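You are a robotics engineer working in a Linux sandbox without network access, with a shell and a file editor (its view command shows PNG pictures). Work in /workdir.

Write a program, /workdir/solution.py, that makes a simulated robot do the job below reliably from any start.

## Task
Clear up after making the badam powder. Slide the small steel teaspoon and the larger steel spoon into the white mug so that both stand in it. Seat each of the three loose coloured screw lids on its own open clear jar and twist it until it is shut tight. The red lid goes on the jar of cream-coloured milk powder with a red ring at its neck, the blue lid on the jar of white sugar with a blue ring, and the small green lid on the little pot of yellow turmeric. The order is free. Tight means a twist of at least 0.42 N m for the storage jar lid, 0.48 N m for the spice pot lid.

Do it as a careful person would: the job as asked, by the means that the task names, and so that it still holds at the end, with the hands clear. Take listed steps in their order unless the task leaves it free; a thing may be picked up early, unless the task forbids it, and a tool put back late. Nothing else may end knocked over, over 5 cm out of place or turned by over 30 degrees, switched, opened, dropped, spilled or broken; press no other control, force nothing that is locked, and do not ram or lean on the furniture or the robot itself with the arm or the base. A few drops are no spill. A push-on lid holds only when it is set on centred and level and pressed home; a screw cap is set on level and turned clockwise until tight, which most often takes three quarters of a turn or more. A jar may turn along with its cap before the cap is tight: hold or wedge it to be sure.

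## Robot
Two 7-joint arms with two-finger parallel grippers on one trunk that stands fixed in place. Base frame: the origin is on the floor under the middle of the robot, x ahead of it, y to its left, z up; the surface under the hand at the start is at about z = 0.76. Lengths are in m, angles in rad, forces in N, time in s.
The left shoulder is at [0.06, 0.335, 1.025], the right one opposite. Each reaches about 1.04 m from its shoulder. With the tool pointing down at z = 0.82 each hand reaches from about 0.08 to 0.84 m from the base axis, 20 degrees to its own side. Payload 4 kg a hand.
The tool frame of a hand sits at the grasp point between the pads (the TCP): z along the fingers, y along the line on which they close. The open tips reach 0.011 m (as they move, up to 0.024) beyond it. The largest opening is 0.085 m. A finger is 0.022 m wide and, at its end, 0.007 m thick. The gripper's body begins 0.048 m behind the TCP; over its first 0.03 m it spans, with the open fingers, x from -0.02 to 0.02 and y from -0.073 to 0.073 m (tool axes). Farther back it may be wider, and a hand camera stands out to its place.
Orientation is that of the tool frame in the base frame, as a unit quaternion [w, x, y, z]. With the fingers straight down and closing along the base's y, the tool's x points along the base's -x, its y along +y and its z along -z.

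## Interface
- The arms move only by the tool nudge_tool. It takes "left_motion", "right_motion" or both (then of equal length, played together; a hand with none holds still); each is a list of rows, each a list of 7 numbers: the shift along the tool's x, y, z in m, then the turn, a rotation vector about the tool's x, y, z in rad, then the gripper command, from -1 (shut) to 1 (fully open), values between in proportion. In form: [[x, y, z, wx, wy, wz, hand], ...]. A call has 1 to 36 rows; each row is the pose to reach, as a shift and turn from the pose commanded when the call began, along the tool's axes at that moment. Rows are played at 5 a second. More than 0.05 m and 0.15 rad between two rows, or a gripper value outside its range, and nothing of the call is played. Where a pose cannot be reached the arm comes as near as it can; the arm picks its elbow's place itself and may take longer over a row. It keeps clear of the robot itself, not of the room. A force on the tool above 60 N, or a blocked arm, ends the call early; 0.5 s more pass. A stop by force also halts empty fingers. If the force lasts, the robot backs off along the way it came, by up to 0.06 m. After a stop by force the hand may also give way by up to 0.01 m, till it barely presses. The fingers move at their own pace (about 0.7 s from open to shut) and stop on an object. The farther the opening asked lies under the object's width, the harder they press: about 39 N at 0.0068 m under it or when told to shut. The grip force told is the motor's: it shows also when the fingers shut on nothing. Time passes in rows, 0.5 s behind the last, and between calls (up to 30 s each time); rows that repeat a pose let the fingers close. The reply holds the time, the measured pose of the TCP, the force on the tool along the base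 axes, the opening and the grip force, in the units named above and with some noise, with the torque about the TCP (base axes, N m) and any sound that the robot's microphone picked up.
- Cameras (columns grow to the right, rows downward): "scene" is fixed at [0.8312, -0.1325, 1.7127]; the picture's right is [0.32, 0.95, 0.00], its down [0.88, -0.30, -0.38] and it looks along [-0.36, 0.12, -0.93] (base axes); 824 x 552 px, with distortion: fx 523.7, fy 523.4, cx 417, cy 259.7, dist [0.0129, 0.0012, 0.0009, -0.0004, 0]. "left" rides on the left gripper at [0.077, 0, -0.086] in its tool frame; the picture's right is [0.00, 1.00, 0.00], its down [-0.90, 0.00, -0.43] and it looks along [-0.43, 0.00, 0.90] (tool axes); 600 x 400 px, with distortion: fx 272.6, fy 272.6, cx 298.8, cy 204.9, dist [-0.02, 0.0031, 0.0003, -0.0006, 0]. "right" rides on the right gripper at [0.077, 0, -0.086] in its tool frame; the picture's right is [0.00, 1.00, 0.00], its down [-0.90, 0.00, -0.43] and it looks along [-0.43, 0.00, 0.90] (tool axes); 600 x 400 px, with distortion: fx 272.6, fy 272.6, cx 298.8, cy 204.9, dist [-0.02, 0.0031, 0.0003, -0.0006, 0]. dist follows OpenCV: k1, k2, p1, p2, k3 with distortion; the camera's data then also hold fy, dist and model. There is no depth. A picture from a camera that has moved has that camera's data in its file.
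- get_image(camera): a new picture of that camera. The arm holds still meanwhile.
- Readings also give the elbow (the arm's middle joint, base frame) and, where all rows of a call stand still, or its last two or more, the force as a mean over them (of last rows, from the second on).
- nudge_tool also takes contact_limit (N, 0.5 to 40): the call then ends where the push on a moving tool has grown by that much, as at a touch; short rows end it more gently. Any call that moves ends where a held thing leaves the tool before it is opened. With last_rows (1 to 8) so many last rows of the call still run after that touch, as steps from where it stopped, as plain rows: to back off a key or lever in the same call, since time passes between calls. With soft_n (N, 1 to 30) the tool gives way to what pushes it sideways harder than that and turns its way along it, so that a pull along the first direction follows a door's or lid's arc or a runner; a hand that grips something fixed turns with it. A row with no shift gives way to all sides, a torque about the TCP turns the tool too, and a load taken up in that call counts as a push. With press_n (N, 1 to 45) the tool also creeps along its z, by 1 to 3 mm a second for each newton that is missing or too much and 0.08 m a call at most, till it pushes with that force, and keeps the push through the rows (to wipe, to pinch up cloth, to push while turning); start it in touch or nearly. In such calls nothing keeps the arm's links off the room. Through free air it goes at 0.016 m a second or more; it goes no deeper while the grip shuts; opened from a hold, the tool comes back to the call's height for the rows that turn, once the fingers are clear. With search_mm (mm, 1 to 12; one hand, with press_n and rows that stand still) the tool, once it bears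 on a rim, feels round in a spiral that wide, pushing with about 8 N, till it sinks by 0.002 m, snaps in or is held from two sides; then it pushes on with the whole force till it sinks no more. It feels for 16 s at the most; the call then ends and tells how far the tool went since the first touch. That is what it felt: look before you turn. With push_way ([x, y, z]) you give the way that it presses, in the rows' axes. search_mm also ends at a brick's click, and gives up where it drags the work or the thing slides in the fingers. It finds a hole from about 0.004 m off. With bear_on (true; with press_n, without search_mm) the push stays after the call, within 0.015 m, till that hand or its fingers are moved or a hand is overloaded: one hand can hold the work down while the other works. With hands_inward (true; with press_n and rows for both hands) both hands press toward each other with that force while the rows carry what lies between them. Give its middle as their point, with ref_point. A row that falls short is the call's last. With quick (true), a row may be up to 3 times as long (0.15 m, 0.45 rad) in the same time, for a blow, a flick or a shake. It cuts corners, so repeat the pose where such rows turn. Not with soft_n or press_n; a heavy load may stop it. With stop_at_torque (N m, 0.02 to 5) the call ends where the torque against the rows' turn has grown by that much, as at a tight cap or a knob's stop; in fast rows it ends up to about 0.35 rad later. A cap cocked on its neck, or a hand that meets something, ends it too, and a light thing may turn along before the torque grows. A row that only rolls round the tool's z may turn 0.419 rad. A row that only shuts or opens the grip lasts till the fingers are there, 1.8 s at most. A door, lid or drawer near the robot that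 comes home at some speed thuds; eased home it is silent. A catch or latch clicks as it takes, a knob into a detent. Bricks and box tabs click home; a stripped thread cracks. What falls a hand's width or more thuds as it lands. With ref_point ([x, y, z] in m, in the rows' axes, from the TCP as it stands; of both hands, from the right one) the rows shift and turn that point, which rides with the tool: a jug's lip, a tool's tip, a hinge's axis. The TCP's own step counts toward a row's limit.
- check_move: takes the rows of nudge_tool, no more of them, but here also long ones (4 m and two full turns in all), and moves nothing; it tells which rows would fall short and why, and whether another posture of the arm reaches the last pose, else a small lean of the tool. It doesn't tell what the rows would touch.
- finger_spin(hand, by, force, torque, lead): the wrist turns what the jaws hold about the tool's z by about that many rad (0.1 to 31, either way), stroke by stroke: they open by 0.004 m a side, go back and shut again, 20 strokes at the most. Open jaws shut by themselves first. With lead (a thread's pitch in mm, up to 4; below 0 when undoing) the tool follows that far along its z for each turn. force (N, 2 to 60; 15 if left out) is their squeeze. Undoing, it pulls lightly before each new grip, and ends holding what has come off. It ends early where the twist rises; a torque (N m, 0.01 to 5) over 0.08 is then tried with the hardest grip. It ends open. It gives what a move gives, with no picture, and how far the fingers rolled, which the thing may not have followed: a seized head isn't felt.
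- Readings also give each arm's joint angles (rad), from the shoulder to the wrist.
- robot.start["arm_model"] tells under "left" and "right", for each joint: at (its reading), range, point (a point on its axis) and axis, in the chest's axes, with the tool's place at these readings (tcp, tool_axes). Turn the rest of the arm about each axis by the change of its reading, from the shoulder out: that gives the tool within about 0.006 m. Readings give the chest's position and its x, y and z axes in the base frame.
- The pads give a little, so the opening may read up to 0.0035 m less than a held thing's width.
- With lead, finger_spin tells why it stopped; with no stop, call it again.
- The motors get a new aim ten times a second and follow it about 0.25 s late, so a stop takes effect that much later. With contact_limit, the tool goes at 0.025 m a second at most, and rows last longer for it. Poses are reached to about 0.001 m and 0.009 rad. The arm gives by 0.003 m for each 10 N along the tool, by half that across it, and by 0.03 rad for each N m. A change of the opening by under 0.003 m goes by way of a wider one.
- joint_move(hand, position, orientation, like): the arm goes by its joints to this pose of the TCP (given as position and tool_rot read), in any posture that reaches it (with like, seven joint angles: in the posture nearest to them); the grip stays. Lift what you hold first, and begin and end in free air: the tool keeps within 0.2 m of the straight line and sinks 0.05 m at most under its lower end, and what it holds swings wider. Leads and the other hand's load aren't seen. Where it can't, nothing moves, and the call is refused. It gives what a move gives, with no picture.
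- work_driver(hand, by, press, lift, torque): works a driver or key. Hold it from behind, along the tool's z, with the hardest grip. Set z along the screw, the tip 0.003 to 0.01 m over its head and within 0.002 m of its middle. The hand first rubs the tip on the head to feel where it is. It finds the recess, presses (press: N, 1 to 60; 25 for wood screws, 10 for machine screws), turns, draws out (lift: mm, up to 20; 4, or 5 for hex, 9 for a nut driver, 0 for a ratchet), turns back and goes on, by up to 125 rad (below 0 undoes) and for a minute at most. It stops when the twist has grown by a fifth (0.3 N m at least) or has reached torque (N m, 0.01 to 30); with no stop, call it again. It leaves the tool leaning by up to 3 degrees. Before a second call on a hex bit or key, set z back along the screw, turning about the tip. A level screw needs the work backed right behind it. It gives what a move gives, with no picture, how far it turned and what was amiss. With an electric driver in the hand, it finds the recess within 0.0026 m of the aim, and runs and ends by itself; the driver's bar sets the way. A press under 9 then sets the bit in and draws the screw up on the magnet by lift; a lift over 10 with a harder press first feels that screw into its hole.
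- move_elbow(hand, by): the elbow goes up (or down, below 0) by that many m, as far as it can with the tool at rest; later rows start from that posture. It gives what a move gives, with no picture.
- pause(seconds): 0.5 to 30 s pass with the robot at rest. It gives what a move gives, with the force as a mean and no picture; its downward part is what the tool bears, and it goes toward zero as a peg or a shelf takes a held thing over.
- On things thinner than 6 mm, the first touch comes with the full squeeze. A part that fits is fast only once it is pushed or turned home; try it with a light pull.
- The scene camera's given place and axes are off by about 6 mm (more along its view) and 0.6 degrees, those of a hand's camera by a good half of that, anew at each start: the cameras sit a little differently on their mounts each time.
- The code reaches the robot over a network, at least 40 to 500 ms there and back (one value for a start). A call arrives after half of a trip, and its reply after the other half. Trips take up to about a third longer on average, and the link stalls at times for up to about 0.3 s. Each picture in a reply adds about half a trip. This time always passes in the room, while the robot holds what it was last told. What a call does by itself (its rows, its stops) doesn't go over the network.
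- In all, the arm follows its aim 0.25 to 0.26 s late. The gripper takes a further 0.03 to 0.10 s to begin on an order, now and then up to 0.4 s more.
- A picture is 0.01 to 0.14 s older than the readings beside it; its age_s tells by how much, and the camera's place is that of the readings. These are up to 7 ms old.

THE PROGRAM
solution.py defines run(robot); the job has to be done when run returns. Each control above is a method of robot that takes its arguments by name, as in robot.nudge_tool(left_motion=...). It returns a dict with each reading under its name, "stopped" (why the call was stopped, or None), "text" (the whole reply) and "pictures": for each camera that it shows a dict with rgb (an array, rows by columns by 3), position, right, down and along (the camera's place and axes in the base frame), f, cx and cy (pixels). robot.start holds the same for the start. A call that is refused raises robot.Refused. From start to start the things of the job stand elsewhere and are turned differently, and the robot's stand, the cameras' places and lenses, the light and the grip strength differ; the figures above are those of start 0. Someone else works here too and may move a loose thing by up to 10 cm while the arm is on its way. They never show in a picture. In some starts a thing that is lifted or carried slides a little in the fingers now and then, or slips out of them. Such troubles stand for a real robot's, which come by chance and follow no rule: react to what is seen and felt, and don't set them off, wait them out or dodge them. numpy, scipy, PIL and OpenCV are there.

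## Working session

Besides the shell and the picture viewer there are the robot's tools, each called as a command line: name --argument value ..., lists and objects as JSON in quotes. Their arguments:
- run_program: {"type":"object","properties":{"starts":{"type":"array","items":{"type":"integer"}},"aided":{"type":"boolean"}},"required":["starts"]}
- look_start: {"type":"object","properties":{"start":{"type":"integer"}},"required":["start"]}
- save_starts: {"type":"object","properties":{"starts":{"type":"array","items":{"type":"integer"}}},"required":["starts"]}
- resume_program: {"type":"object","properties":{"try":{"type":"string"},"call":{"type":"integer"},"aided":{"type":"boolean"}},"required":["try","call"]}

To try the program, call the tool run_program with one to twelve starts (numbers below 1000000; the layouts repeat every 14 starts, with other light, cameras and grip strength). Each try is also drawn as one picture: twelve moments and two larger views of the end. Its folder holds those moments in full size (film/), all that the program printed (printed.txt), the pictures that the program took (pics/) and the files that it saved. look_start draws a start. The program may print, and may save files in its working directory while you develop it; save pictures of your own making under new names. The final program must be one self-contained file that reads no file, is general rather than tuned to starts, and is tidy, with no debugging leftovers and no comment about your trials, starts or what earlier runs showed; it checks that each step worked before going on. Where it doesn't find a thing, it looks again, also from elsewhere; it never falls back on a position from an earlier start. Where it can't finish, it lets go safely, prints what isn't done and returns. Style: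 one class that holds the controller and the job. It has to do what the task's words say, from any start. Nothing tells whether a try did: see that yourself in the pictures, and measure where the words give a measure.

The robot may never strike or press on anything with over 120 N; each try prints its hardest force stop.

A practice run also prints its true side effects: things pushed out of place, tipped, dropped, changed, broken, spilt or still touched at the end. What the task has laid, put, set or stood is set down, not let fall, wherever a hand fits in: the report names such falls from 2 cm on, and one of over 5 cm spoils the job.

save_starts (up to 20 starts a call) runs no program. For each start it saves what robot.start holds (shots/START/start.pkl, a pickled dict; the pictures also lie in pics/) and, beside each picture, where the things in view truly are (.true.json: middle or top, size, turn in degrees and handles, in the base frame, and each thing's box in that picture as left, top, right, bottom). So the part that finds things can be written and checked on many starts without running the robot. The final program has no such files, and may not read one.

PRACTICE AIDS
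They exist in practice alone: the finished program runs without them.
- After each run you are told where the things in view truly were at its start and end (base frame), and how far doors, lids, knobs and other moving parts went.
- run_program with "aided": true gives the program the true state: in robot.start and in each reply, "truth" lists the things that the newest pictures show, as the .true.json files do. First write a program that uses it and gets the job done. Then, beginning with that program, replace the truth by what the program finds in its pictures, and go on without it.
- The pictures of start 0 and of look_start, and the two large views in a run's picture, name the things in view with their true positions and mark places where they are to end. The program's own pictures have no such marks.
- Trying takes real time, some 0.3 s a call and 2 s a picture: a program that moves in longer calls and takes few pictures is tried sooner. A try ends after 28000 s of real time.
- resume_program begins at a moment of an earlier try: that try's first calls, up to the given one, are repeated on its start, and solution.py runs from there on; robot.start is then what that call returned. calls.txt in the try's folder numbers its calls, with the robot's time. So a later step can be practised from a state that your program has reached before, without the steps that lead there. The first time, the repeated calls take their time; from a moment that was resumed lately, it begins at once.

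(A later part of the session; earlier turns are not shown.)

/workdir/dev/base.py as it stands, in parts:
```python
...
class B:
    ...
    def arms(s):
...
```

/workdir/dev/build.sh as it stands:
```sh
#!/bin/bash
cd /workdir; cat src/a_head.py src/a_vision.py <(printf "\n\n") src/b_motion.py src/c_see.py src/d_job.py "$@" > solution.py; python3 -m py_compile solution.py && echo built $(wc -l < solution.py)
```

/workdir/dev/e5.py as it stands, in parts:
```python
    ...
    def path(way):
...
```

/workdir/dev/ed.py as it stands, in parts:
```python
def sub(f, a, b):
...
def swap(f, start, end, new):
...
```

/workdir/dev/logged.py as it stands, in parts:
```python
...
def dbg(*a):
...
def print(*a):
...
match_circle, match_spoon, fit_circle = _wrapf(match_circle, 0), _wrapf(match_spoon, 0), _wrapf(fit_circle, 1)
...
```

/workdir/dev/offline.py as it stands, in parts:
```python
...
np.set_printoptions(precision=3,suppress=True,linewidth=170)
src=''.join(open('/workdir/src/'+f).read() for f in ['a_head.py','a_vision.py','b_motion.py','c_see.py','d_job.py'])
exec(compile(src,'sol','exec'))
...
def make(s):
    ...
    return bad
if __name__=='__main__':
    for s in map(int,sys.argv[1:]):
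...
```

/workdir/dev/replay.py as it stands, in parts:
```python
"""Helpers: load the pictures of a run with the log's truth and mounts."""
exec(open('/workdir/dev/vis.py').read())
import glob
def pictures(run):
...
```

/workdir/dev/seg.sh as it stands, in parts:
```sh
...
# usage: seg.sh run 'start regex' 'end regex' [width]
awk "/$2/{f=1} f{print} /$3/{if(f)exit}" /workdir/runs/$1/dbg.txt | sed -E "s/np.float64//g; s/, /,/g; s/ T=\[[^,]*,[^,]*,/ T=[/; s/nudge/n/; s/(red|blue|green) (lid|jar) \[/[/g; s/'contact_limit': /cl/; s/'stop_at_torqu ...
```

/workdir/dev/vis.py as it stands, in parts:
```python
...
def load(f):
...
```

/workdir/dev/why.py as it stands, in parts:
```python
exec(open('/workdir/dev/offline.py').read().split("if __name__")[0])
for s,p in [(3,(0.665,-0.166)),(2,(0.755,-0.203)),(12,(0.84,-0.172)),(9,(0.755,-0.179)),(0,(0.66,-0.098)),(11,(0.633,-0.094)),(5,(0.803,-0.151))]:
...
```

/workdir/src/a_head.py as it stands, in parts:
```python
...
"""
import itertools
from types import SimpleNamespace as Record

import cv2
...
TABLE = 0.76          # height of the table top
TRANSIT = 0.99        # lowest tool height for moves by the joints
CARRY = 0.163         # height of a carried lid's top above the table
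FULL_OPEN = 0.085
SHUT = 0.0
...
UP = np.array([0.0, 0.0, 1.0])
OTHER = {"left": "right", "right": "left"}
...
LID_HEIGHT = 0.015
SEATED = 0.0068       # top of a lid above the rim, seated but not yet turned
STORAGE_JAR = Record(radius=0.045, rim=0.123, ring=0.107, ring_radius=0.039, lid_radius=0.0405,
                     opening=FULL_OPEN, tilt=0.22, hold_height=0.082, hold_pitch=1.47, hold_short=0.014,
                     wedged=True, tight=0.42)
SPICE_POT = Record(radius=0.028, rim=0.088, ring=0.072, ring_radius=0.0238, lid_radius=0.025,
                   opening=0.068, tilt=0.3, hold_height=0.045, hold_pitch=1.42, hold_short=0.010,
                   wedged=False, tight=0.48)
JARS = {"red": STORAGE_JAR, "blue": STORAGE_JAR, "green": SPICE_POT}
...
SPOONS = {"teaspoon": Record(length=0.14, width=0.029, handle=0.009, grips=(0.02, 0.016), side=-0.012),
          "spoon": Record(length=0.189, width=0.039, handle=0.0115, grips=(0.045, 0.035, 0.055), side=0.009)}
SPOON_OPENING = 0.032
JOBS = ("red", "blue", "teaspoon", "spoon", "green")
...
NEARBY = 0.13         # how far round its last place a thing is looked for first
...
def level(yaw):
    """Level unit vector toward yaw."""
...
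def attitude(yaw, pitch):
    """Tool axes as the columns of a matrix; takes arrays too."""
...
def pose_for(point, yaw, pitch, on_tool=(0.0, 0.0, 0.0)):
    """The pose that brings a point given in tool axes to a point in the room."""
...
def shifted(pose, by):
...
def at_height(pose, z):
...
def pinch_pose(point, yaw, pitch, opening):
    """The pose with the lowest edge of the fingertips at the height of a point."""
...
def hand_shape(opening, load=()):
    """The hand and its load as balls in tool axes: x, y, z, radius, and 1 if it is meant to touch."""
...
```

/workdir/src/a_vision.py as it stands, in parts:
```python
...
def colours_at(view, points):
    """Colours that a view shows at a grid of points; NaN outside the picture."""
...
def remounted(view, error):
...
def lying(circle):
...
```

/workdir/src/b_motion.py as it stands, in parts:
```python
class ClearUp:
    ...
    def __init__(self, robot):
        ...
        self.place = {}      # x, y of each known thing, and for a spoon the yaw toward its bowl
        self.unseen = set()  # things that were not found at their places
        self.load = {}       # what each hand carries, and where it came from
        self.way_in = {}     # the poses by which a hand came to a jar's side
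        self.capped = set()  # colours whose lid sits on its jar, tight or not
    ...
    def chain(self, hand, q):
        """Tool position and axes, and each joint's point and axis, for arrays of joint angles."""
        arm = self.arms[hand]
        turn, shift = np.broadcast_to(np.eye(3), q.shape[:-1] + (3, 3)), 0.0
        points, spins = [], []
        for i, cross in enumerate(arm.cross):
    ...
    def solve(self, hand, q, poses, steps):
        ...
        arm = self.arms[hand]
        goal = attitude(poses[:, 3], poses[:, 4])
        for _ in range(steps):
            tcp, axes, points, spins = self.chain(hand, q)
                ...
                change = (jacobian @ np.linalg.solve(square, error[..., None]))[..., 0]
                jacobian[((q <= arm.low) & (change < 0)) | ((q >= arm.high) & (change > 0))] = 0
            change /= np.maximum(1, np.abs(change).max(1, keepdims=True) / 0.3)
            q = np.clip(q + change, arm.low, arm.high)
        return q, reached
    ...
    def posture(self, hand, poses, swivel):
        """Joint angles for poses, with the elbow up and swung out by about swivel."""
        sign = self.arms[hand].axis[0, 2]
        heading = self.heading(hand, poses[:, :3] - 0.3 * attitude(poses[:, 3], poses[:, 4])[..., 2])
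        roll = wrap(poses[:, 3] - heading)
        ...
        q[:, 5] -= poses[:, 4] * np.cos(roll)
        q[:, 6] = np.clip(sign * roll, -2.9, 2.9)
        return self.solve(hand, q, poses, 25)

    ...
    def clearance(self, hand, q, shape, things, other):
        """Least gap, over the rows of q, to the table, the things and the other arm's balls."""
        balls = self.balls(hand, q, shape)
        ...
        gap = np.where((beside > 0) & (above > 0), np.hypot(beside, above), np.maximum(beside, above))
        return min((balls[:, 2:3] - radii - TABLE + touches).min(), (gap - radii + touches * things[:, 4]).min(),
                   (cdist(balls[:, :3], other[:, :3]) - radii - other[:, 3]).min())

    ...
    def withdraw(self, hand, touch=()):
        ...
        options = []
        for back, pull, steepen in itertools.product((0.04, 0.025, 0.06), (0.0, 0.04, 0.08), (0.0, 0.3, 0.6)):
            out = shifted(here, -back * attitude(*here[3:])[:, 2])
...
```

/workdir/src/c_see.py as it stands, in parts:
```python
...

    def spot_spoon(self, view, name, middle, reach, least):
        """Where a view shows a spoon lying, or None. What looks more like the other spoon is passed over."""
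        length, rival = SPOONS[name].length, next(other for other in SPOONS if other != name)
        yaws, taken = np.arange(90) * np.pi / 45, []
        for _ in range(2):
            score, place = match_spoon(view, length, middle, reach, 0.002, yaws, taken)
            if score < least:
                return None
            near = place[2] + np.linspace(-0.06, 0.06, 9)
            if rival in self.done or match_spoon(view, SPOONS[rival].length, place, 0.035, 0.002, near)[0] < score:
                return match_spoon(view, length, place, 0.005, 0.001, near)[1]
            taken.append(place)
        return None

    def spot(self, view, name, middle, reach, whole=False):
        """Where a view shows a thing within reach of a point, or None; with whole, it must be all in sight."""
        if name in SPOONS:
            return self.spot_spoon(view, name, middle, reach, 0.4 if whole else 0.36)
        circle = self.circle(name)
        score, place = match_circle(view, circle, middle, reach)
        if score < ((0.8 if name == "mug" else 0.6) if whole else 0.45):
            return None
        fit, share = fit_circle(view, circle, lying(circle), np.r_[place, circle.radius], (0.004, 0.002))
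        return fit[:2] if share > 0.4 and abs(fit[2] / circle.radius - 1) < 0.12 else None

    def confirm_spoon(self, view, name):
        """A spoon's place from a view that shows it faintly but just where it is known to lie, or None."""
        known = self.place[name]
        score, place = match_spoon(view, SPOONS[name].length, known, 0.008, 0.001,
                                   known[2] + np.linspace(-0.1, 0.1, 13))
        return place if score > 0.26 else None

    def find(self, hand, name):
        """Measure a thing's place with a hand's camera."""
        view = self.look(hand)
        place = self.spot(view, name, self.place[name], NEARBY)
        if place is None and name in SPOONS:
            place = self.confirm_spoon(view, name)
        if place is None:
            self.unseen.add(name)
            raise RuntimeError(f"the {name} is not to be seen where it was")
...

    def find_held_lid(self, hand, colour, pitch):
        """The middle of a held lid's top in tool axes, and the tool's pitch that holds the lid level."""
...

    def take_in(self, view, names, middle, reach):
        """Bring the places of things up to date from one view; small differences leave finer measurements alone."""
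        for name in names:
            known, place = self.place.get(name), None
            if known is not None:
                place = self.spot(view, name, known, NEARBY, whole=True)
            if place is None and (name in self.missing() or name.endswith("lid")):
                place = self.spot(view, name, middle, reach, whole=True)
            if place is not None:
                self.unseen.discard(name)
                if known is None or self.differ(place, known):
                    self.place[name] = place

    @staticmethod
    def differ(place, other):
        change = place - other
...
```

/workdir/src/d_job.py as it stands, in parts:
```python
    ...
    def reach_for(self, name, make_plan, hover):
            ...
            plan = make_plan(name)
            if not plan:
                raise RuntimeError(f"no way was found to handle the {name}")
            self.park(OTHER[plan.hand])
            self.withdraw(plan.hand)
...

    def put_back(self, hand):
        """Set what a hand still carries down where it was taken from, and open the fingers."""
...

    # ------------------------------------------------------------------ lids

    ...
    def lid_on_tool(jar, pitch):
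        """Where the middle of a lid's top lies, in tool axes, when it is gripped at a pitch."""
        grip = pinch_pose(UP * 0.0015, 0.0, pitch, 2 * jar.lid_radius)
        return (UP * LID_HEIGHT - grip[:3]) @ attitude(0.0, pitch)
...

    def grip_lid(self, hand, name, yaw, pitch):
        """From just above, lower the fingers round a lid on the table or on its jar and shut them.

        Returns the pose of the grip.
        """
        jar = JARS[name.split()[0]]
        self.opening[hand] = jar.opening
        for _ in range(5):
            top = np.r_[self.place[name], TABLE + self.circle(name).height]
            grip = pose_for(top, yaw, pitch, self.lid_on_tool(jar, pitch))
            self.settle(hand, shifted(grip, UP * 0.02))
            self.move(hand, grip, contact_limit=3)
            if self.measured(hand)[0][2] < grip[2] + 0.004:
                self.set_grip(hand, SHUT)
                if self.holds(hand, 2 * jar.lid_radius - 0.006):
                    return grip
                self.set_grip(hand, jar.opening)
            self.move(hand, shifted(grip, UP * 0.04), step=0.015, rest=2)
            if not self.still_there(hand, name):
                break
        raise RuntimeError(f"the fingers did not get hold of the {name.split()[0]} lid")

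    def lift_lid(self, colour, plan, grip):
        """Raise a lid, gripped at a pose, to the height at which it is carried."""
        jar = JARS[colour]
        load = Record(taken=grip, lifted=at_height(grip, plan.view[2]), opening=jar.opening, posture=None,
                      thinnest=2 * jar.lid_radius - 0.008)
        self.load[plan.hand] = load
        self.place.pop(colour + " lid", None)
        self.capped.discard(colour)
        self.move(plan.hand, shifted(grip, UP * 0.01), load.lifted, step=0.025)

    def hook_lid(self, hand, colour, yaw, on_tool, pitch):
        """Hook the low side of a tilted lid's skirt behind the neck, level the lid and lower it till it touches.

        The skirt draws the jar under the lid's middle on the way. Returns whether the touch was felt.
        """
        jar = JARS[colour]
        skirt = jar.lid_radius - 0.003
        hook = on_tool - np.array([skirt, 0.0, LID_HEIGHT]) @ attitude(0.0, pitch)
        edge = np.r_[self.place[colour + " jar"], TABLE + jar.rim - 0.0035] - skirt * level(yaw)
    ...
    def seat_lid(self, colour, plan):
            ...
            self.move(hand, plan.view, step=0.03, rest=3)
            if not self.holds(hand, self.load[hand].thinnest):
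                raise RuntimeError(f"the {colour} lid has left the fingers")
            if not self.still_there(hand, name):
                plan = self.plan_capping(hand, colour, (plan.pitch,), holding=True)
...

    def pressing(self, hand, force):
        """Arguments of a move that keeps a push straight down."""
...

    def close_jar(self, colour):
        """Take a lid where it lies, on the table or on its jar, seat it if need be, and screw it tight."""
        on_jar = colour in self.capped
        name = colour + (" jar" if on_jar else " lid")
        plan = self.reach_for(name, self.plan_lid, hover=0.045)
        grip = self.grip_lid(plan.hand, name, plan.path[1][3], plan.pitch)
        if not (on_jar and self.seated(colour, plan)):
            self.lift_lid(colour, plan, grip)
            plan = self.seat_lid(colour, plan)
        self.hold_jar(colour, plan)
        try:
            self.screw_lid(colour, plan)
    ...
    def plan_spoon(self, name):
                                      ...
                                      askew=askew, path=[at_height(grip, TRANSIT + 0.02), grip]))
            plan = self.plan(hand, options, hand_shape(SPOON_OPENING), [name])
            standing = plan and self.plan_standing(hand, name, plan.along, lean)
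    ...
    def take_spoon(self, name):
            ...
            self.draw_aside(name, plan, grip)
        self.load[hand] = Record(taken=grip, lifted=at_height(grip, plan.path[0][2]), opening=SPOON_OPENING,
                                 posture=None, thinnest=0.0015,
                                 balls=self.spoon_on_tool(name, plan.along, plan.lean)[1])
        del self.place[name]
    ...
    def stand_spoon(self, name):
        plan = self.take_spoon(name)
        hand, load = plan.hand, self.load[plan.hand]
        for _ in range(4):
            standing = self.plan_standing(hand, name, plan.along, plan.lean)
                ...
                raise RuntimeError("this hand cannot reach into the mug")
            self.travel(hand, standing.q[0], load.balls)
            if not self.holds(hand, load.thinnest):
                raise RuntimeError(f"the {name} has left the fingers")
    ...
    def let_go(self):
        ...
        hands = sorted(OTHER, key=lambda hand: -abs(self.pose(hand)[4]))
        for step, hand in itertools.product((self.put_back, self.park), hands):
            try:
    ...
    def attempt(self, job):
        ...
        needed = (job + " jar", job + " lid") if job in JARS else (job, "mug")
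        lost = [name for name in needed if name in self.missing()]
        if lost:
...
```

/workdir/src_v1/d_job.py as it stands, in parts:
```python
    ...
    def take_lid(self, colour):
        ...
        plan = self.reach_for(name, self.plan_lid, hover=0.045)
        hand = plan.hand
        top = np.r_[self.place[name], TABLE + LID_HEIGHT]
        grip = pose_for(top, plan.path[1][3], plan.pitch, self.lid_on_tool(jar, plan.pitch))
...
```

```bash
cd /workdir && cat dev/ed.py && cat > /tmp/p1.py <<'E'
import sys; sys.path.insert(0,'/workdir/dev')
from ed import *
# ---- motion
sub('b_motion.py','''        goal = attitude(poses[:, 3], poses[:, 4])
        for _ in range(steps):''','''        goal, low, high = attitude(poses[:, 3], poses[:, 4]), np.minimum(arm.low, q), np.maximum(arm.high, q)
        for _ in range(steps):''')
sub('b_motion.py','jacobian[((q <= arm.low) & (change < 0)) | ((q >= arm.high) & (change > 0))] = 0','jacobian[((q <= low) & (change < 0)) | ((q >= high) & (change > 0))] = 0')
sub('b_motion.py','q = np.clip(q + change, arm.low, arm.high)','q = np.clip(q + change, low, high)')
sub('b_motion.py','''        sign = self.arms[hand].axis[0, 2]
        heading =''','''        arm = self.arms[hand]
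        sign = arm.axis[0, 2]
        heading =''')
sub('b_motion.py','''        q[:, 6] = np.clip(sign * roll, -2.9, 2.9)
        return self.solve(hand, q, poses, 25)''','''        q[:, 6] = sign * roll
        return self.solve(hand, np.clip(q, arm.low, arm.high), poses, 25)''')
sub('b_motion.py','itertools.product((0.04, 0.025, 0.06), (0.0, 0.04, 0.08), (0.0, 0.3, 0.6)):','itertools.product((0.04, 0.025, 0.06, 0.0), (0.0, 0.04, 0.08, 0.14), (0.0, 0.3, 0.6)):')
sub('b_motion.py','''        self.unseen = set()  # things that were not found at their places
''','''        self.unseen = set()  # things that were not found at their places
        self.empty = {name: [] for name in SPOONS}  # places at which a close look has found no spoon
''')
# ---- seeing
swap('c_see.py','    def spot_spoon(','    def find_held_lid(','''    def spot_spoon(self, view, name, middle, reach, least):
        """Where a view shows a spoon lying, or None.

        A faint match will do just where the spoon is known to lie. What may be the other spoon is passed over.
        """
        length, rival = SPOONS[name].length, next(other for other in SPOONS if other != name)
        fine, faint = np.linspace(-0.1, 0.1, 13), None
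        if name not in self.missing():
            score, place = match_spoon(view, length, self.place[name], 0.008, 0.001, self.place[name][2] + fine)
            if score > 0.27:
                faint, least = place, max(least, score + 0.06)
        taken = self.empty[name] * (reach > NEARBY)
        if rival in self.place and rival not in self.unseen:
            taken.append(self.place[rival])
        for _ in range(2):
            score, place = match_spoon(view, length, middle, reach, 0.002, np.arange(120) * np.pi / 60, taken)
            if score < least:
                break
            near = place[2] + fine
            if rival in self.done or match_spoon(view, SPOONS[rival].length, place, 0.035, 0.002, near)[0] < score:
                return match_spoon(view, length, place, 0.005, 0.001, near)[1]
            taken.append(place)
        return faint

    def spot(self, view, name, middle, reach, whole=False):
        """Where a view shows a thing within reach of a point, or None; with whole, it must be all in sight."""
        if name in SPOONS:
            return self.spot_spoon(view, name, middle, reach, 0.4 if whole else 0.38)
        circle = self.circle(name)
        score, place = match_circle(view, circle, middle, reach)
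        if score < ((0.8 if name == "mug" else 0.6) if whole else 0.45):
            return None
        fit, share = fit_circle(view, circle, lying(circle), np.r_[place, circle.radius], (0.004, 0.002))
        return fit[:2] if share > 0.4 and abs(fit[2] / circle.radius - 1) < 0.12 else None

    def find(self, hand, name):
        """Measure a thing's place with a hand's camera."""
        place = self.spot(self.look(hand), name, self.place[name], NEARBY)
        if place is None:
            self.unseen.add(name)
            self.empty.get(name, []).append(self.place[name])
            raise RuntimeError(f"the {name} is not to be seen where it was")
        self.unseen.discard(name)
        self.place[name] = place

    def upside_down(self, hand, name):
        """Whether a hand's camera shows a lid as a bright rim round a shaded hollow."""
        circle = self.circle(name)
        around = np.array([level(angle) for angle in np.arange(60) * np.pi / 30])
        radii = circle.radius - np.array([0.0008, 0.0016, 0.0024, 0.0055, 0.007])
        points = np.r_[self.place[name], TABLE + circle.height] + radii[:, None, None] * around
        bright = colours_at(self.look(hand), points).max(2)
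        return np.nanmedian(bright[:3].max(0) / (bright[3:].mean(0) + 1)) > 1.25

''')
swap('c_see.py','    def take_in(','    @staticmethod\n    def differ','''    def take_in(self, view, names, middle, reach):
        """Bring the places of things up to date from one view; small differences leave finer measurements alone."""
        for name in names:
            place = None if name in self.missing() else self.spot(view, name, self.place[name], NEARBY, whole=True)
            if place is None:
                place = self.spot(view, name, middle, reach, whole=True)
            if place is None:
                self.unseen.add(name)
                continue
            self.unseen.discard(name)
            if name not in self.place or self.differ(place, self.place[name]):
                self.place[name] = place

''')
E
python3 /tmp/p1.py && cat > dev/updown.py <<'E'
exec(open('/workdir/dev/replay.py').read())
import re
def ratio(v,place,name):
    c=circle(name)
    around = np.array([level(angle) for angle in np.arange(60) * np.pi / 30])
    radii = c.radius - np.array([0.0008, 0.0016, 0.0024, 0.0055, 0.007])
    points = np.r_[place, TABLE + c.height] + radii[:, None, None] * around
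    bright = colours_at(v, points).max(2)
    return np.nanmedian(bright[:3].max(0) / (bright[3:].mean(0) + 1))
R=[]
for run in sorted(glob.glob('/workdir/runs/02[23]*')):
    run=run.split('/')[-1]
    try: P=pictures(run)
    except Exception as e: print(run,e); continue
    txt=open(f'/workdir/runs/{run}/dbg.txt').read()
    for n,name in re.findall(r'\[(\d+)\] picture (?:left|right)\n +spot (\w+ lid) 0.13[^\n]*\n +plan',txt):
        f,cam,e=P[int(n)]; v=remounted(load(f),e['mount']); t=e['true'][name]
        R.append((round(float(ratio(v,t['centre'][:2],name)),2),t['tilt'],name,run,n))
R.sort(); print(len(R),R[:3],R[-5:],sep='\n')
E
python3 dev/updown.py
```

```text
def sub(f, a, b):
    f = '/workdir/src/' + f; s = open(f).read(); assert s.count(a) == 1, (f, a, s.count(a)); open(f, 'w').write(s.replace(a, b))
def swap(f, start, end, new):
    f = '/workdir/src/' + f; s = open(f).read(); a = s.index(start); b = s.index(end, a) if end else len(s)
    open(f, 'w').write(s[:a] + new + s[b:])
74
[(0.98, 0, 'red lid', '022_start13', '212'), (0.99, 0, 'red lid', '022_start13', '33'), (0.99, 0, 'red lid', '022_start14', '33')]
[(1.04, 0, 'blue lid', '022_start14', '95'), (1.04, 0, 'blue lid', '023_start106', '96'), (1.04, 0, 'blue lid', '023_start109', '98'), (1.05, 0, 'blue lid', '023_start110', '109'), (2.08, 180, 'green lid', '023_start110', '256')]
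```

```bash
cd /workdir && for r in runs/02[23]*; do awk -v r=$r '/picture scene/{s=1} /picture (left|right)/{s=0} s&&/spot/&&/NONE/&&!/ring|top/&&!/ 0.2 /{print r, $2,$3,$4}' $r/dbg.txt; done | sort | uniq -c
```

```text
      5 runs/022_start5 spoon 0.13 err
      2 runs/022_start5 spoon 0.45 err
      1 runs/022_start6 blue jar 0.13
      3 runs/022_start8 spoon 0.13 err
      1 runs/022_start8 spoon 0.45 err
      1 runs/022_start9 teaspoon 0.45 err
      1 runs/023_start102 spoon 0.04 err
      3 runs/023_start102 spoon 0.13 err
      1 runs/023_start102 spoon 0.45 err
      2 runs/023_start102 teaspoon 0.13 err
      1 runs/023_start102 teaspoon 0.45 err
      2 runs/023_start103 green lid 0.13
      2 runs/023_start103 green lid 0.45
      2 runs/023_start103 red jar 0.13
     16 runs/023_start104 blue jar 0.13
     16 runs/023_start104 blue jar 0.45
     16 runs/023_start104 blue lid 0.45
     15 runs/023_start108 teaspoon 0.13 err
      1 runs/023_start110 green jar 0.13
      1 runs/023_start110 green lid 0.45
```

```bash
cd /workdir && cat > /tmp/p2.py <<'E'
import sys; sys.path.insert(0,'/workdir/dev')
from ed import *
swap('c_see.py','    def spot_spoon(','        for _ in range(2):\n            score, place = match_spoon(view, length, middle','''    def spot_spoon(self, view, name, middle, reach, least):
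        """Where a view shows a spoon lying, or None. What may be the other spoon is passed over.

        If middle has a yaw, it is where the spoon is known to lie, and just there a faint match will do.
        """
        length, rival = SPOONS[name].length, next(other for other in SPOONS if other != name)
        fine, faint = np.linspace(-0.1, 0.1, 13), None
        taken = [self.place[rival]] if rival in self.place and rival not in self.unseen else []
        if len(middle) == 3:
            score, place = match_spoon(view, length, middle, 0.008, 0.001, middle[2] + fine)
            if score > 0.27:
                faint, least = place, max(least, score + 0.06)
        else:
            taken += self.empty[name]
''')
swap('c_see.py','    def take_in(','    @staticmethod\n    def differ','''    def take_in(self, view, names, middle, reach):
        """Bring the places of things up to date from one view; small differences leave finer measurements alone."""
        for name in names:
            place = None if name in self.missing() else self.spot(view, name, self.place[name], NEARBY, whole=True)
            if place is None:
                place = self.spot(view, name, middle, reach, whole=True)
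            if place is not None:
                self.unseen.discard(name)
                if name not in self.place or self.differ(place, self.place[name]):
                    self.place[name] = place

''')
sub('c_see.py','> 1.25','> 1.2')
# ---- job
sub('d_job.py','''            if not plan:
                raise RuntimeError(f"no way was found to handle the {name}")''','''            if not plan:
                self.unseen.add(name)
                raise RuntimeError(f"no way was found to handle the {name}")''')
swap('d_job.py','    def put_back(','    # ------------------------------------------------------------------ lids','''    def carrying(self, hand):
        return hand in self.load and self.holds(hand, self.load[hand].thinnest)

    def carry_back(self, hand):
        """Bring what a hand still carries over the place that it was taken from."""
        if self.carrying(hand):
            load, here = self.load[hand], self.pose(hand)
            with suppress(RuntimeError):
                self.move(hand, at_height(here, max(here[2], load.home[2])), step=0.02)
            if load.posture is not None:
                self.travel(hand, load.posture, load.balls)
            self.move(hand, load.home, step=0.03)

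    def set_down(self, hand):
        """Lower what a hand still carries until something bears it."""
        if self.carrying(hand):
            self.move(hand, at_height(self.pose(hand), TABLE), contact_limit=4)

    def release(self, hand):
        self.load.pop(hand, None)
        if self.state[hand + "_grasp_force"] > 2 or self.opening[hand] == SHUT:
            self.set_grip(hand, min(FULL_OPEN, self.state[hand + "_opening"] + 0.02))

''')
sub('a_head.py','import itertools\n','import itertools\nfrom contextlib import suppress\n')
sub('d_job.py','grip = pinch_pose(UP * 0.0015, 0.0, pitch, 2 * jar.lid_radius)','grip = pinch_pose(np.array([0.008 * np.sin(pitch), 0.0, 0.0015]), 0.0, pitch, 2 * jar.lid_radius)')
swap('d_job.py','    def grip_lid(','    def pressing(','''    def grip_lid(self, hand, name, yaw, pitch):
        """From just above, lower the fingers round a lid on the table or on its jar and shut them."""
        jar = JARS[name.split()[0]]
        self.opening[hand] = jar.opening
        for _ in range(5):
            top = np.r_[self.place[name], TABLE + self.circle(name).height]
            grip = pose_for(top, yaw, pitch, self.lid_on_tool(jar, pitch))
            self.settle(hand, shifted(grip, UP * 0.02))
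            self.move(hand, grip, contact_limit=3)
            if self.measured(hand)[0][2] < grip[2] + 0.004:
                self.set_grip(hand, SHUT)
                if self.holds(hand, 2 * jar.lid_radius - 0.006):
                    return
                self.set_grip(hand, jar.opening)
            self.move(hand, shifted(grip, UP * 0.04), step=0.015, rest=2)
            if not self.still_there(hand, name):
                break
        raise RuntimeError(f"the fingers did not get hold of the {name.split()[0]} lid")

    def lift_lid(self, hand, colour, height):
        """Raise a gripped lid straight up, till the tool is at a height."""
        here = self.pose(hand)
        self.load[hand] = Record(home=at_height(here, height), posture=None,
                                 thinnest=2 * JARS[colour].lid_radius - 0.008)
        self.place.pop(colour + " lid", None)
        self.capped.discard(colour)
        self.move(hand, shifted(here, UP * 0.01), self.load[hand].home, step=0.025)

    def plan_turning_over(self, hand, name):
        """How a hand takes an upturned lid leaning far back, and leans far ahead to stand it past its balance."""
        jar, lid = JARS[name.split()[0]], np.r_[self.place[name], TABLE + LID_HEIGHT / 2]
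        middle = self.lid_on_tool(jar, TAKE_UPTURNED) - (UP * LID_HEIGHT / 2) @ attitude(0.0, TAKE_UPTURNED)
        tipped = jar.tip_over - TAKE_UPTURNED
        height = jar.lid_radius * np.sin(tipped) - LID_HEIGHT / 2 * np.cos(tipped)
        options = []
        for first, last, ahead, aside in itertools.product((-2.6, -2.1, -1.6, 1.6, 2.1, 2.6), (0, -0.5, 0.5, -1, 1),
                                                           (0.5, 0.58), (0, -0.08, 0.08, -0.16, 0.16)):
            spot = np.array([ahead, lid[1] + aside, TABLE + height])
            grip = pose_for(lid, self.heading(hand, lid) + first, TAKE_UPTURNED, middle)
            edge = pose_for(spot, self.heading(hand, spot) + last, jar.tip_over, middle)
            upright = at_height((grip + edge) / 2, TABLE + CARRY)
            options.append(Record(cost=5 * np.linalg.norm(spot - lid) + 0.5 * abs(last) - 0.5 * (abs(first) - 2.6),
                                  path=[at_height(grip, TRANSIT), grip, shifted(grip, UP * 0.08), upright,
                                        shifted(edge, UP * 0.08), edge,
                                        shifted(edge, UP * 0.02 - 0.07 * level(edge[3]))]))
        return self.plan(hand, options, hand_shape(jar.opening, [(*middle, jar.lid_radius)]), [name], least=0.002)

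    def turn_over(self, colour):
        """Tip a lid that lies upside down back onto its skirt."""
        name = colour + " lid"
        for hand in OTHER:
            self.park(hand)
        plans = [plan for plan in (self.plan_turning_over(hand, name) for hand in OTHER) if plan]
        if not plans:
            raise RuntimeError(f"no way was found to turn the {name} over")
        plan = min(plans, key=lambda plan: plan.cost)
        hand, (_, grip, lifted, upright, above, edge, away) = plan.hand, plan.path
        self.opening[hand] = JARS[colour].opening
        self.travel(hand, plan.q[0])
        self.grip_lid(hand, name, *grip[3:])
        self.lift_lid(hand, colour, lifted[2])
        self.move(hand, upright, above, shifted(edge, UP * 0.02), step=0.025)
        self.move(hand, shifted(edge, -UP * 0.006), contact_limit=2)
        self.release(hand)
        self.move(hand, away, step=0.008)

    def find_jar(self, colour, plan):
        """With the lid in hand, measure where its jar stands. Returns the plan, renewed if the jar has moved."""
        hand, name = plan.hand, colour + " jar"
        for _ in range(4):
            self.move(hand, plan.view, step=0.03, rest=3)
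            if not self.carrying(hand):
                raise RuntimeError(f"the {colour} lid has left the fingers")
            if self.still_there(hand, name):
                return plan
            plan = self.plan_capping(hand, colour, (plan.pitch,), holding=True)
            if not plan:
                break
        raise RuntimeError(f"the {name} has moved out of this hand's reach")

    def hook_lid(self, colour, plan):
        """Hook the low side of the tilted lid's skirt behind the neck, level the lid and lower it till it touches.

        The skirt draws the jar under the lid's middle on the way.
        """
        hand, jar, ahead = plan.hand, JARS[colour], level(plan.yaw)
        on_tool, pitch = self.find_held_lid(hand, colour, plan.pitch)
        skirt = jar.lid_radius - 0.003
        hook = on_tool - np.array([skirt, 0.0, LID_HEIGHT]) @ attitude(0.0, pitch)
        edge = np.r_[self.place[colour + " jar"], TABLE + jar.rim - 0.0035] - skirt * ahead
        behind = pose_for(edge - 0.005 * ahead, plan.yaw, pitch + jar.tilt, hook)
        flat = pose_for(edge + 0.0035 * ahead, plan.yaw, pitch, hook)
        self.settle(hand, shifted(behind, UP * 0.014))
        self.move(hand, behind, shifted(behind, 0.0085 * ahead), flat, step=0.0025, turn=0.03, rest=1)
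        self.load[hand].home = flat
        self.move(hand, shifted(flat, -UP * 0.015), contact_limit=3)
        self.capped.add(colour)

    def seated(self, colour, plan):
        """Press the lid down on its jar; True if it comes to rest as low as the neck lets it go."""
        hand = plan.hand
        self.move(hand, self.pose(hand), rest=4, **self.pressing(hand, 6))
        on_tool, _ = self.find_held_lid(hand, colour, plan.pitch)
        position, axes = self.measured(hand)
        top = position + axes @ on_tool
        if not -0.01 < top[2] - self.seat_point(colour)[2] < 0.0035:
            return False
        self.place[colour + " jar"] = top[:2]
        self.load.pop(hand, None)
        return True

    def seat_lid(self, colour, plan):
        """Set the gripped lid level on its jar's neck, unless it sits there. Returns the plan that it came to use."""
        if colour in self.capped and self.seated(colour, plan):
            return plan
        for _ in range(3):
            self.lift_lid(plan.hand, colour, plan.view[2])
            plan = self.find_jar(colour, plan)
            self.hook_lid(colour, plan)
            if self.seated(colour, plan):
                return plan
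        raise RuntimeError(f"the {colour} lid does not seat on its jar")

''')
swap('d_job.py','    def close_jar(','        self.hold_jar(colour, plan)\n        try','''    def close_jar(self, colour):
        """Take a lid where it lies, on the table or on its jar, seat it if need be, and screw it tight."""
        on_jar = colour in self.capped
        name = colour + (" jar" if on_jar else " lid")
        plan = self.reach_for(name, self.plan_lid, hover=0.045)
        if not on_jar and self.upside_down(plan.hand, name):
            self.turn_over(colour)
            return
        self.grip_lid(plan.hand, name, plan.path[1][3], plan.pitch)
        plan = self.seat_lid(colour, plan)
''')
sub('d_job.py','''        self.load[hand] = Record(taken=grip, lifted=at_height(grip, plan.path[0][2]), opening=SPOON_OPENING,
                                 posture=None, thinnest=0.0015,
''','''        self.load[hand] = Record(home=at_height(grip, plan.path[0][2]), posture=None, thinnest=0.0015,
''')
sub('d_job.py','''        if not self.holds(hand, self.load[hand].thinnest):
            raise RuntimeError(f"the fingers missed the {name}")
        self.move(hand, self.load[hand].lifted, step=0.03)''','''        if not self.carrying(hand):
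            raise RuntimeError(f"the fingers missed the {name}")
        self.move(hand, self.load[hand].home, step=0.03)''')
sub('d_job.py','''        hand, load = plan.hand, self.load[plan.hand]
''','''        hand = plan.hand
''')
sub('d_job.py','''            self.travel(hand, standing.q[0], load.balls)
            if not self.holds(hand, load.thinnest):''','''            self.travel(hand, standing.q[0], self.load[hand].balls)
            if not self.carrying(hand):''')
sub('d_job.py','itertools.product((self.put_back, self.park), hands)','itertools.product((self.carry_back, self.set_down, self.release, self.park), hands)')
sub('d_job.py','lost = [name for name in needed if name in self.missing()]','lost = [name for name in needed if name in self.things() and name not in self.place]')
sub('a_head.py','''                     wedged=True, tight=0.42)''','''                     wedged=True, tip_over=1.34, tight=0.42)''')
sub('a_head.py','''                   wedged=False, tight=0.48)''','''                   wedged=False, tip_over=1.25, tight=0.48)''')
sub('a_head.py','''STORAGE_JAR = Record(''','''TAKE_UPTURNED = -0.8  # pitch at which a lid that lies upside down is gripped; it is let go at its jar's tip_over
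STORAGE_JAR = Record(''')
E
python3 /tmp/p2.py && grep -n "put_back\|\.lifted\|\.taken\|confirm_spoon" src/*.py dev/logged.py; dev/build.sh dev/logged.py; cat > dev/flipplan.py <<'E'
exec(open('/workdir/dev/offline.py').read().split("if __name__")[0])
rng=np.random.default_rng(int(sys.argv[1]))
def free(c,name):
    mine={name:c.place[name]}; P=c.place; c.place=mine; a=c.obstacles()[1:]; c.place={k:v for k,v in P.items() if k!=name}; b=c.obstacles()[1:]; c.place=P
    b=np.r_[b,[[0.715,-0.33,0.06,0,0]]]
    return (cdist(a[:,:2],b[:,:2])-a[:,2:3]-b[:,2]).min()>0.005 and P[name][0]>0.38
t0=time.time()
while time.time()-t0<float(sys.argv[2]):
    s=int(rng.integers(14)); c=make(s); col=('red','blue','green')[rng.integers(3)]; name=col+' lid'
    for j in JOBS[:JOBS.index(col)]:
        c.done.add(j); c.place.pop(j+' lid' if j in JARS else j); c.capped.add(j)
    c.place[name]=c.place[name]+rng.uniform(0,0.13)*level(rng.uniform(0,6.28))[:2]
    if not free(c,name): continue
    t=time.time(); P=[c.plan_turning_over(h,name) for h in OTHER]
    print(s,name,c.place[name],[p and (p.hand,round(p.cost,2),round(p.gap,4),np.round(p.path[1][3],2),p.path[5].round(2).tolist()) for p in P],round(time.time()-t,1),flush=True)
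E
python3 dev/flipplan.py 1 120 | sed 's/np.float64//g'
```

```text
built 1447
6 blue lid [0.556 0.397] [('left', (2.71), (0.0042), (-1.98), [0.57, 0.41, 0.8, -0.88, 1.34]), None] 2.0
11 green lid [ 0.464 -0.251] [('left', (2.71), (0.0043), (1.64), [0.5, -0.15, 0.79, -1.35, 1.25]), ('right', (2.94), (0.0043), (1.8), [0.49, -0.27, 0.79, 1.19, 1.25])] 1.6
3 green lid [ 0.449 -0.286] [('left', (3.21), (0.0043), (-3.11), [0.5, -0.11, 0.79, -1.3, 1.25]), ('right', (3.1), (0.0043), (1.73), [0.49, -0.3, 0.79, 1.11, 1.25])] 1.5
1 blue lid [0.566 0.36 ] [('left', (2.71), (0.0042), (2.65), [0.57, 0.35, 0.8, 1.05, 1.34]), None] 1.7
12 red lid [ 0.55  -0.104] [('left', (2.3), (0.0042), (-2.83), [0.57, -0.1, 0.8, -0.7, 1.34]), ('right', (2.6), (0.0042), (-2.16), [0.57, -0.1, 0.8, -0.58, 1.34])] 2.9
10 green lid [ 0.459 -0.244] [('left', (2.72), (0.0043), (-3.07), [0.5, -0.15, 0.79, -1.35, 1.25]), ('right', (2.96), (0.0043), (1.82), [0.49, -0.26, 0.79, 1.2, 1.25])] 1.3
12 red lid [ 0.571 -0.074] [('left', (2.22), (0.0042), (-3.28), [0.57, -0.15, 0.8, -0.75, 1.34]), ('right', (2.48), (0.0042), (-2.13), [0.57, -0.07, 0.8, -0.53, 1.34])] 3.3
5 blue lid [0.519 0.289] [('left', (3.19), (0.0042), (-2.7), [0.5, 0.3, 0.8, -1.1, 1.34]), None] 1.4
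6 green lid [ 0.569 -0.31 ] [None, ('right', (2.56), (0.0043), (2.65), [0.57, -0.33, 0.79, 1.05, 1.25])] 1.4
5 red lid [ 0.434 -0.103] [('left', (2.95), (0.0042), (-2.96), [0.57, -0.1, 0.8, -0.7, 1.34]), ('right', (2.96), (0.0042), (2.66), [0.5, -0.11, 0.8, 1.49, 1.34])] 3.1
5 red lid [ 0.55  -0.187] [('left', (2.42), (0.0042), (-3.42), [0.49, -0.18, 0.8, -0.87, 1.34]), ('right', (2.6), (0.0042), (-2.31), [0.57, -0.18, 0.8, -0.72, 1.34])] 2.5
3 blue lid [0.498 0.271] [('left', (2.92), (0.0042), (-1.74), [0.5, 0.28, 0.8, -1.14, 1.34]), ('right', (3.21), (0.0042), (3.55), [0.49, 0.1, 0.8, 0.79, 1.34])] 2.1
0 red lid [ 0.456 -0.217] [('left', (2.29), (0.0042), (-3.05), [0.49, -0.21, 0.8, -0.9, 1.34]), ('right', (3.03), (0.0042), (1.89), [0.5, -0.23, 0.8, 1.26, 1.34])] 2.5
10 green lid [ 0.558 -0.244] [('left', (3.39), (0.0043), (-3.46), [0.5, -0.07, 0.79, -1.76, 1.25]), ('right', (2.57), (0.0043), (-2.42), [0.57, -0.23, 0.79, -0.83, 1.25])] 1.9
5 red lid [ 0.506 -0.128] [('left', (2.37), (0.0042), (-2.9), [0.49, -0.2, 0.8, -0.89, 1.34]), ('right', (2.68), (0.0042), (2.53), [0.5, -0.14, 0.8, 1.44, 1.34])] 3.9
9 green lid [ 0.438 -0.3  ] [('left', (3.37), (0.0043), (1.57), [0.5, -0.12, 0.79, -1.32, 1.25]), ('right', (3.24), (0.0043), (1.69), [0.49, -0.32, 0.79, 1.08, 1.25])] 1.3
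8 red lid [ 0.449 -0.121] [('left', (2.81), (0.0042), (-2.46), [0.49, -0.12, 0.8, -0.3, 1.34]), ('right', (3.46), (0.0042), (2.6), [0.49, -0.12, 0.8, -0.55, 1.34])] 3.6
3 green lid [ 0.478 -0.164] [('left', (2.38), (0.0043), (-2.97), [0.48, -0.16, 0.79, -0.34, 1.25]), ('right', (2.74), (0.0043), (2.49), [0.5, -0.18, 0.79, 1.37, 1.25])] 3.0
6 red lid [ 0.478 -0.198] [None, ('right', (3.18), (0.0042), (2.42), [0.58, -0.29, 0.8, 1.11, 1.34])] 2.7
13 green lid [ 0.531 -0.318] [None, ('right', (2.75), (0.0043), (2.14), [0.57, -0.33, 0.79, 1.03, 1.25])] 1.6
4 green lid [ 0.503 -0.299] [None, ('right', (2.83), (0.0043), (1.68), [0.49, -0.32, 0.79, 1.08, 1.25])] 1.4
12 red lid [ 0.626 -0.113] [('left', (2.66), (0.0042), (-3.27), [0.57, -0.11, 0.8, -0.71, 1.34]), ('right', (2.69), (0.0042), (2.47), [0.57, -0.11, 0.8, -0.59, 1.34])] 2.9
13 green lid [ 0.488 -0.417] [None, ('right', (2.85), (0.0043), (1.41), [0.49, -0.43, 0.79, 0.82, 1.25])] 1.5
3 red lid [ 0.474 -0.023] [('left', (2.65), (0.0042), (-2.81), [0.49, -0.03, 0.8, 0.32, 1.34]), ('right', (2.86), (0.0042), (2.75), [0.49, 0.06, 0.8, -0.27, 1.34])] 4.0
12 green lid [ 0.604 -0.227] [('left', (3.7), (0.0043), (-3.4), [0.49, -0.05, 0.79, -1.24, 1.25]), ('right', (2.39), (0.0043), (2.8), [0.57, -0.24, 0.79, 1.21, 1.25])] 1.9
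0 green lid [ 0.532 -0.256] [('left', (3.3), (0.0043), (-3.5), [0.49, -0.08, 0.79, -1.28, 1.25]), ('right', (2.75), (0.0043), (-1.93), [0.57, -0.24, 0.79, -0.85, 1.25])] 1.9
7 red lid [ 0.47  -0.054] [('left', (2.73), (0.0042), (-2.86), [0.5, -0.04, 0.8, -1.72, 1.34]), ('right', (2.73), (0.0042), (2.7), [0.5, -0.06, 0.8, 1.57, 1.34])] 4.0
8 red lid [ 0.39  -0.064] [('left', (3.14), (0.0042), (-3.48), [0.5, 0.03, 0.8, -1.63, 1.34]), ('right', (3.77), (0.0041), (2.29), [0.57, 0.09, 0.8, 0.19, 1.34])] 3.6
0 green lid [ 0.473 -0.234] [('left', (2.58), (0.0043), (1.66), [0.5, -0.22, 0.79, -1.41, 1.25]), ('right', (2.9), (0.0043), (1.84), [0.49, -0.25, 0.79, 1.23, 1.25])] 2.0
12 green lid [ 0.63  -0.296] [None, ('right', (2.68), (0.0043), (2.67), [0.57, -0.28, 0.79, -0.93, 1.25])] 1.7
3 blue lid [0.503 0.367] [('left', (2.92), (0.0042), (-1.53), [0.49, 0.38, 0.8, -0.93, 1.34]), None] 1.5
10 green lid [ 0.549 -0.188] [('left', (2.22), (0.0043), (-3.42), [0.49, -0.17, 0.79, -0.87, 1.25]), ('right', (2.58), (0.0043), (-2.31), [0.57, -0.18, 0.79, -0.72, 1.25])] 1.8
4 red lid [ 0.503 -0.153] [('left', (2.44), (0.0042), (-2.93), [0.49, -0.15, 0.8, -0.83, 1.34]), ('right', (2.76), (0.0042), (2.49), [0.5, -0.16, 0.8, 1.39, 1.34])] 3.0
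2 green lid [ 0.488 -0.308] [None, ('right', (2.85), (0.0043), (1.66), [0.49, -0.32, 0.79, 1.06, 1.25])] 1.6
0 blue lid [0.447 0.324] [('left', (3.27), (0.0042), (-1.63), [0.49, 0.33, 0.8, -1.03, 1.34]), None] 1.7
8 blue lid [0.441 0.343] [('left', (3.51), (0.0042), (2.12), [0.58, 0.41, 0.8, 1.17, 1.34]), None] 1.7
2 red lid [ 0.414 -0.189] [('left', (2.98), (0.0042), (-3.08), [0.57, -0.26, 0.8, -0.86, 1.34]), ('right', (3.36), (0.0042), (2.49), [0.5, -0.12, 0.8, 1.47, 1.34])] 3.7
1 green lid [ 0.625 -0.317] [None, ('right', (2.67), (0.0043), (2.63), [0.57, -0.3, 0.79, -0.97, 1.25])] 1.8
9 green lid [ 0.617 -0.359] [None, ('right', (2.64), (0.0043), (2.56), [0.57, -0.34, 0.79, -1.05, 1.25])] 1.8
13 green lid [ 0.608 -0.29 ] [None, ('right', (2.47), (0.0043), (2.68), [0.57, -0.31, 0.79, 1.09, 1.25])] 1.9
1 blue lid [0.599 0.37 ] [('left', (2.69), (0.0042), (-2.04), [0.57, 0.38, 0.8, -0.93, 1.34]), None] 2.0
12 blue lid [0.552 0.448] [('left', (2.66), (0.0042), (2.83), [0.58, 0.44, 0.8, 1.21, 1.34]), None] 1.3
12 green lid [ 0.641 -0.165] [('left', (3.31), (0.0043), (-3.31), [0.5, 0.01, 0.79, -1.66, 1.25]), ('right', (2.6), (0.0043), (-2.31), [0.58, -0.18, 0.79, 1.32, 1.25])] 1.5
1 green lid [ 0.585 -0.17 ] [('left', (2.47), (0.0043), (-3.37), [0.57, -0.08, 0.79, -0.68, 1.25]), ('right', (2.33), (0.0043), (2.9), [0.58, -0.19, 0.79, 1.31, 1.25])] 1.7
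8 green lid [ 0.498 -0.286] [('left', (3.17), (0.0043), (-3.56), [0.49, -0.11, 0.79, -0.81, 1.25]), ('right', (2.91), (0.0043), (2.21), [0.57, -0.3, 0.79, 1.09, 1.25])] 1.2
9 red lid [ 0.506 -0.119] [('left', (2.42), (0.0042), (-2.89), [0.49, -0.19, 0.8, -0.88, 1.34]), ('right', (2.84), (0.0042), (3.05), [0.5, -0.13, 0.8, 1.45, 1.34])] 3.9
1 green lid [ 0.65  -0.228] [None, ('right', (2.6), (0.0043), (-2.42), [0.57, -0.22, 0.79, -0.8, 1.25])] 1.7
0 blue lid [0.441 0.288] [('left', (3.32), (0.0042), (-1.72), [0.5, 0.3, 0.8, -1.11, 1.34]), None] 1.7
7 red lid [ 0.548 -0.089] [('left', (2.4), (0.0042), (-2.81), [0.57, -0.08, 0.8, -0.68, 1.34]), ('right', (2.57), (0.0042), (-2.13), [0.57, -0.08, 0.8, -0.56, 1.34])] 3.9
11 blue lid [0.419 0.357] [('left', (3.53), (0.0042), (-1.54), [0.49, 0.37, 0.8, -0.95, 1.34]), None] 1.5
4 blue lid [0.595 0.307] [('left', (2.6), (0.0042), (-2.65), [0.57, 0.32, 0.8, -1.05, 1.34]), None] 1.8
2 blue lid [0.452 0.373] [('left', (3.16), (0.0042), (-1.5), [0.49, 0.38, 0.8, -0.91, 1.34]), None] 1.3
7 green lid [ 0.565 -0.164] [('left', (2.46), (0.0043), (-3.38), [0.49, -0.15, 0.79, -0.85, 1.25]), ('right', (2.36), (0.0043), (-2.27), [0.57, -0.15, 0.79, -0.68, 1.25])] 2.0
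6 green lid [ 0.499 -0.268] [('left', (3.37), (0.0043), (-3.04), [0.49, -0.09, 0.79, -1.29, 1.25]), ('right', (2.9), (0.0043), (2.25), [0.49, -0.28, 0.79, 1.15, 1.25])] 1.7
6 green lid [ 0.52  -0.298] [None, ('right', (2.94), (0.0032), (2.18), [0.57, -0.31, 0.79, 1.07, 1.25])] 1.3
```

```bash
cd /workdir && cat > /tmp/p3.py <<'E'
import sys; sys.path.insert(0,'/workdir/dev')
from ed import *
sub('b_motion.py','''        """Least gap, over the rows of q, to the table, the things and the other arm's balls."""''','''        """Least gap, over the rows of q, to the things and the other arm's balls; to the table only if it is tight."""''')
sub('b_motion.py','''        return min((balls[:, 2:3] - radii - TABLE + touches).min(), (gap - radii + touches * things[:, 4]).min(),
''','''        table = (balls[:, 2:3] - radii - TABLE + touches).min()
        return min(table if table < 0.003 else 1.0, (gap - radii + touches * things[:, 4]).min(),
''')
sub('d_job.py',', [name], least=0.002)',', [name])')
E
python3 /tmp/p3.py; cat > dev/z1.py <<'E'

class T(Logged):
    def work(self):
        self.let_go(); self.survey(); self.calibrate()
        for c in ('green', 'red', 'blue'):
            for k in range(4):
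                try:
                    self.survey(); name = c + ' lid'; self.focus = [name]; dbg('=== flip', c, k)
                    plan = self.reach_for(name, self.plan_lid, hover=0.045)
                    dbg('UPSIDE', self.upside_down(plan.hand, name), self.true[name]['tilt'])
                    self.turn_over(c)
                except RuntimeError as e: print('Setback', e)
                self.let_go()
        self.look('scene'); pickle.dump(self.log, open('log.pkl', 'wb'))
def run(robot):
    T(robot).work()
E
dev/build.sh dev/logged.py dev/z1.py; python3 dev/offline.py 0 2 12 | cut -c1-200
```

```text
built 1464
0 [-0.708 -0.222 -0.064  2.034 -0.18   1.134  0.705]
  red      right cost 0.38 gap 0.028 pitch 0.0 sweep 2.7 sw 0.0 minj4 0.42 | hold cost 1.48 gap 0.010 swing 0.00 pitch 1.47 0.70 sw 0.0 maxj4 2.27 j6 -1.63 t 3.6
  blue     left  cost 0.00 gap 0.037 pitch 0.0 sweep 2.7 sw 0.0 minj4 0.89 | hold cost 1.09 gap 0.010 swing 0.08 pitch 1.47 0.95 sw 0.0 maxj4 2.03 j6 -1.19 t 1.4
  teaspoon left  cost 2.53 gap 0.014 along 0.02 lean -0.15 askew 0.4 j7 -2.47 | stand cost 0.00 gap 0.029 swing 0.00 pitch 0.80 t 0.7
  spoon    left  cost 0.00 gap 0.020 along 0.045 lean 0.0 askew 0.0 j7 -0.61 | stand cost 0.00 gap 0.036 swing 0.00 pitch 0.80 t 0.2
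  green    right cost 0.00 gap 0.044 pitch 0.0 sweep 2.7 sw 0.0 minj4 1.10 | hold cost 0.88 gap 0.011 swing 0.00 pitch 1.42 0.95 sw 0.0 maxj4 2.17 j6 -1.32 t 1.2
2 [-0.706 -0.22  -0.065  2.033 -0.18   1.133  0.702]
  red      right cost 0.00 gap 0.037 pitch 0.0 sweep 2.7 sw 0.0 minj4 0.97 | hold cost 1.68 gap 0.010 swing 0.00 pitch 1.47 0.70 sw 0.0 maxj4 2.32 j6 -1.68 t 2.1
  blue     left  cost 0.00 gap 0.037 pitch 0.0 sweep 2.7 sw 0.0 minj4 1.09 | hold cost 1.18 gap 0.010 swing 0.00 pitch 1.47 0.95 sw 0.0 maxj4 2.26 j6 -1.46 t 1.2
  teaspoon left  cost 0.09 gap 0.040 along 0.02 lean 0.0 askew 0.0 j7 2.60 | stand cost 0.09 gap 0.017 swing 0.00 pitch 0.80 t 0.1
  spoon    left  cost 0.00 gap 0.033 along 0.045 lean 0.0 askew 0.0 j7 0.05 | stand cost 0.00 gap 0.037 swing 0.00 pitch 0.80 t 0.1
  green    right cost 0.00 gap 0.044 pitch 0.0 sweep 2.7 sw 0.0 minj4 0.98 | hold cost 2.57 gap 0.006 swing 0.26 pitch 1.42 0.70 sw -0.5 maxj4 1.74 j6 -0.72 t 1.6
12 [-0.708 -0.221 -0.065  2.034 -0.18   1.133  0.704]
  red      left  cost 1.34 gap 0.037 pitch 0.2 sweep 1.8 sw 0.0 minj4 0.56 | hold cost 1.36 gap 0.007 swing 0.00 pitch 1.47 0.95 sw 0.0 maxj4 2.21 j6 -1.40 t 1.9
  blue     left  cost 0.00 gap 0.037 pitch 0.0 sweep 2.7 sw 0.0 minj4 0.60 | hold cost 1.04 gap 0.010 swing -0.08 pitch 1.47 0.95 sw 0.0 maxj4 1.82 j6 -0.99 t 1.0
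  teaspoon left  cost 0.61 gap 0.040 along 0.02 lean 0.0 askew 0.0 j7 1.02 | stand cost 0.61 gap 0.020 swing -0.25 pitch 0.80 t 0.2
  spoon    left  cost 0.23 gap 0.040 along 0.045 lean 0.0 askew 0.0 j7 2.59 | stand cost 0.13 gap 0.017 swing 0.00 pitch 0.80 t 0.2
  green    right cost 1.71 gap 0.044 pitch 0.2 sweep 1.3 sw 0.0 minj4 0.48 | hold cost 1.32 gap 0.007 swing 0.00 pitch 1.42 0.95 sw 0.0 maxj4 1.89 j6 -1.05 t 2.3
```

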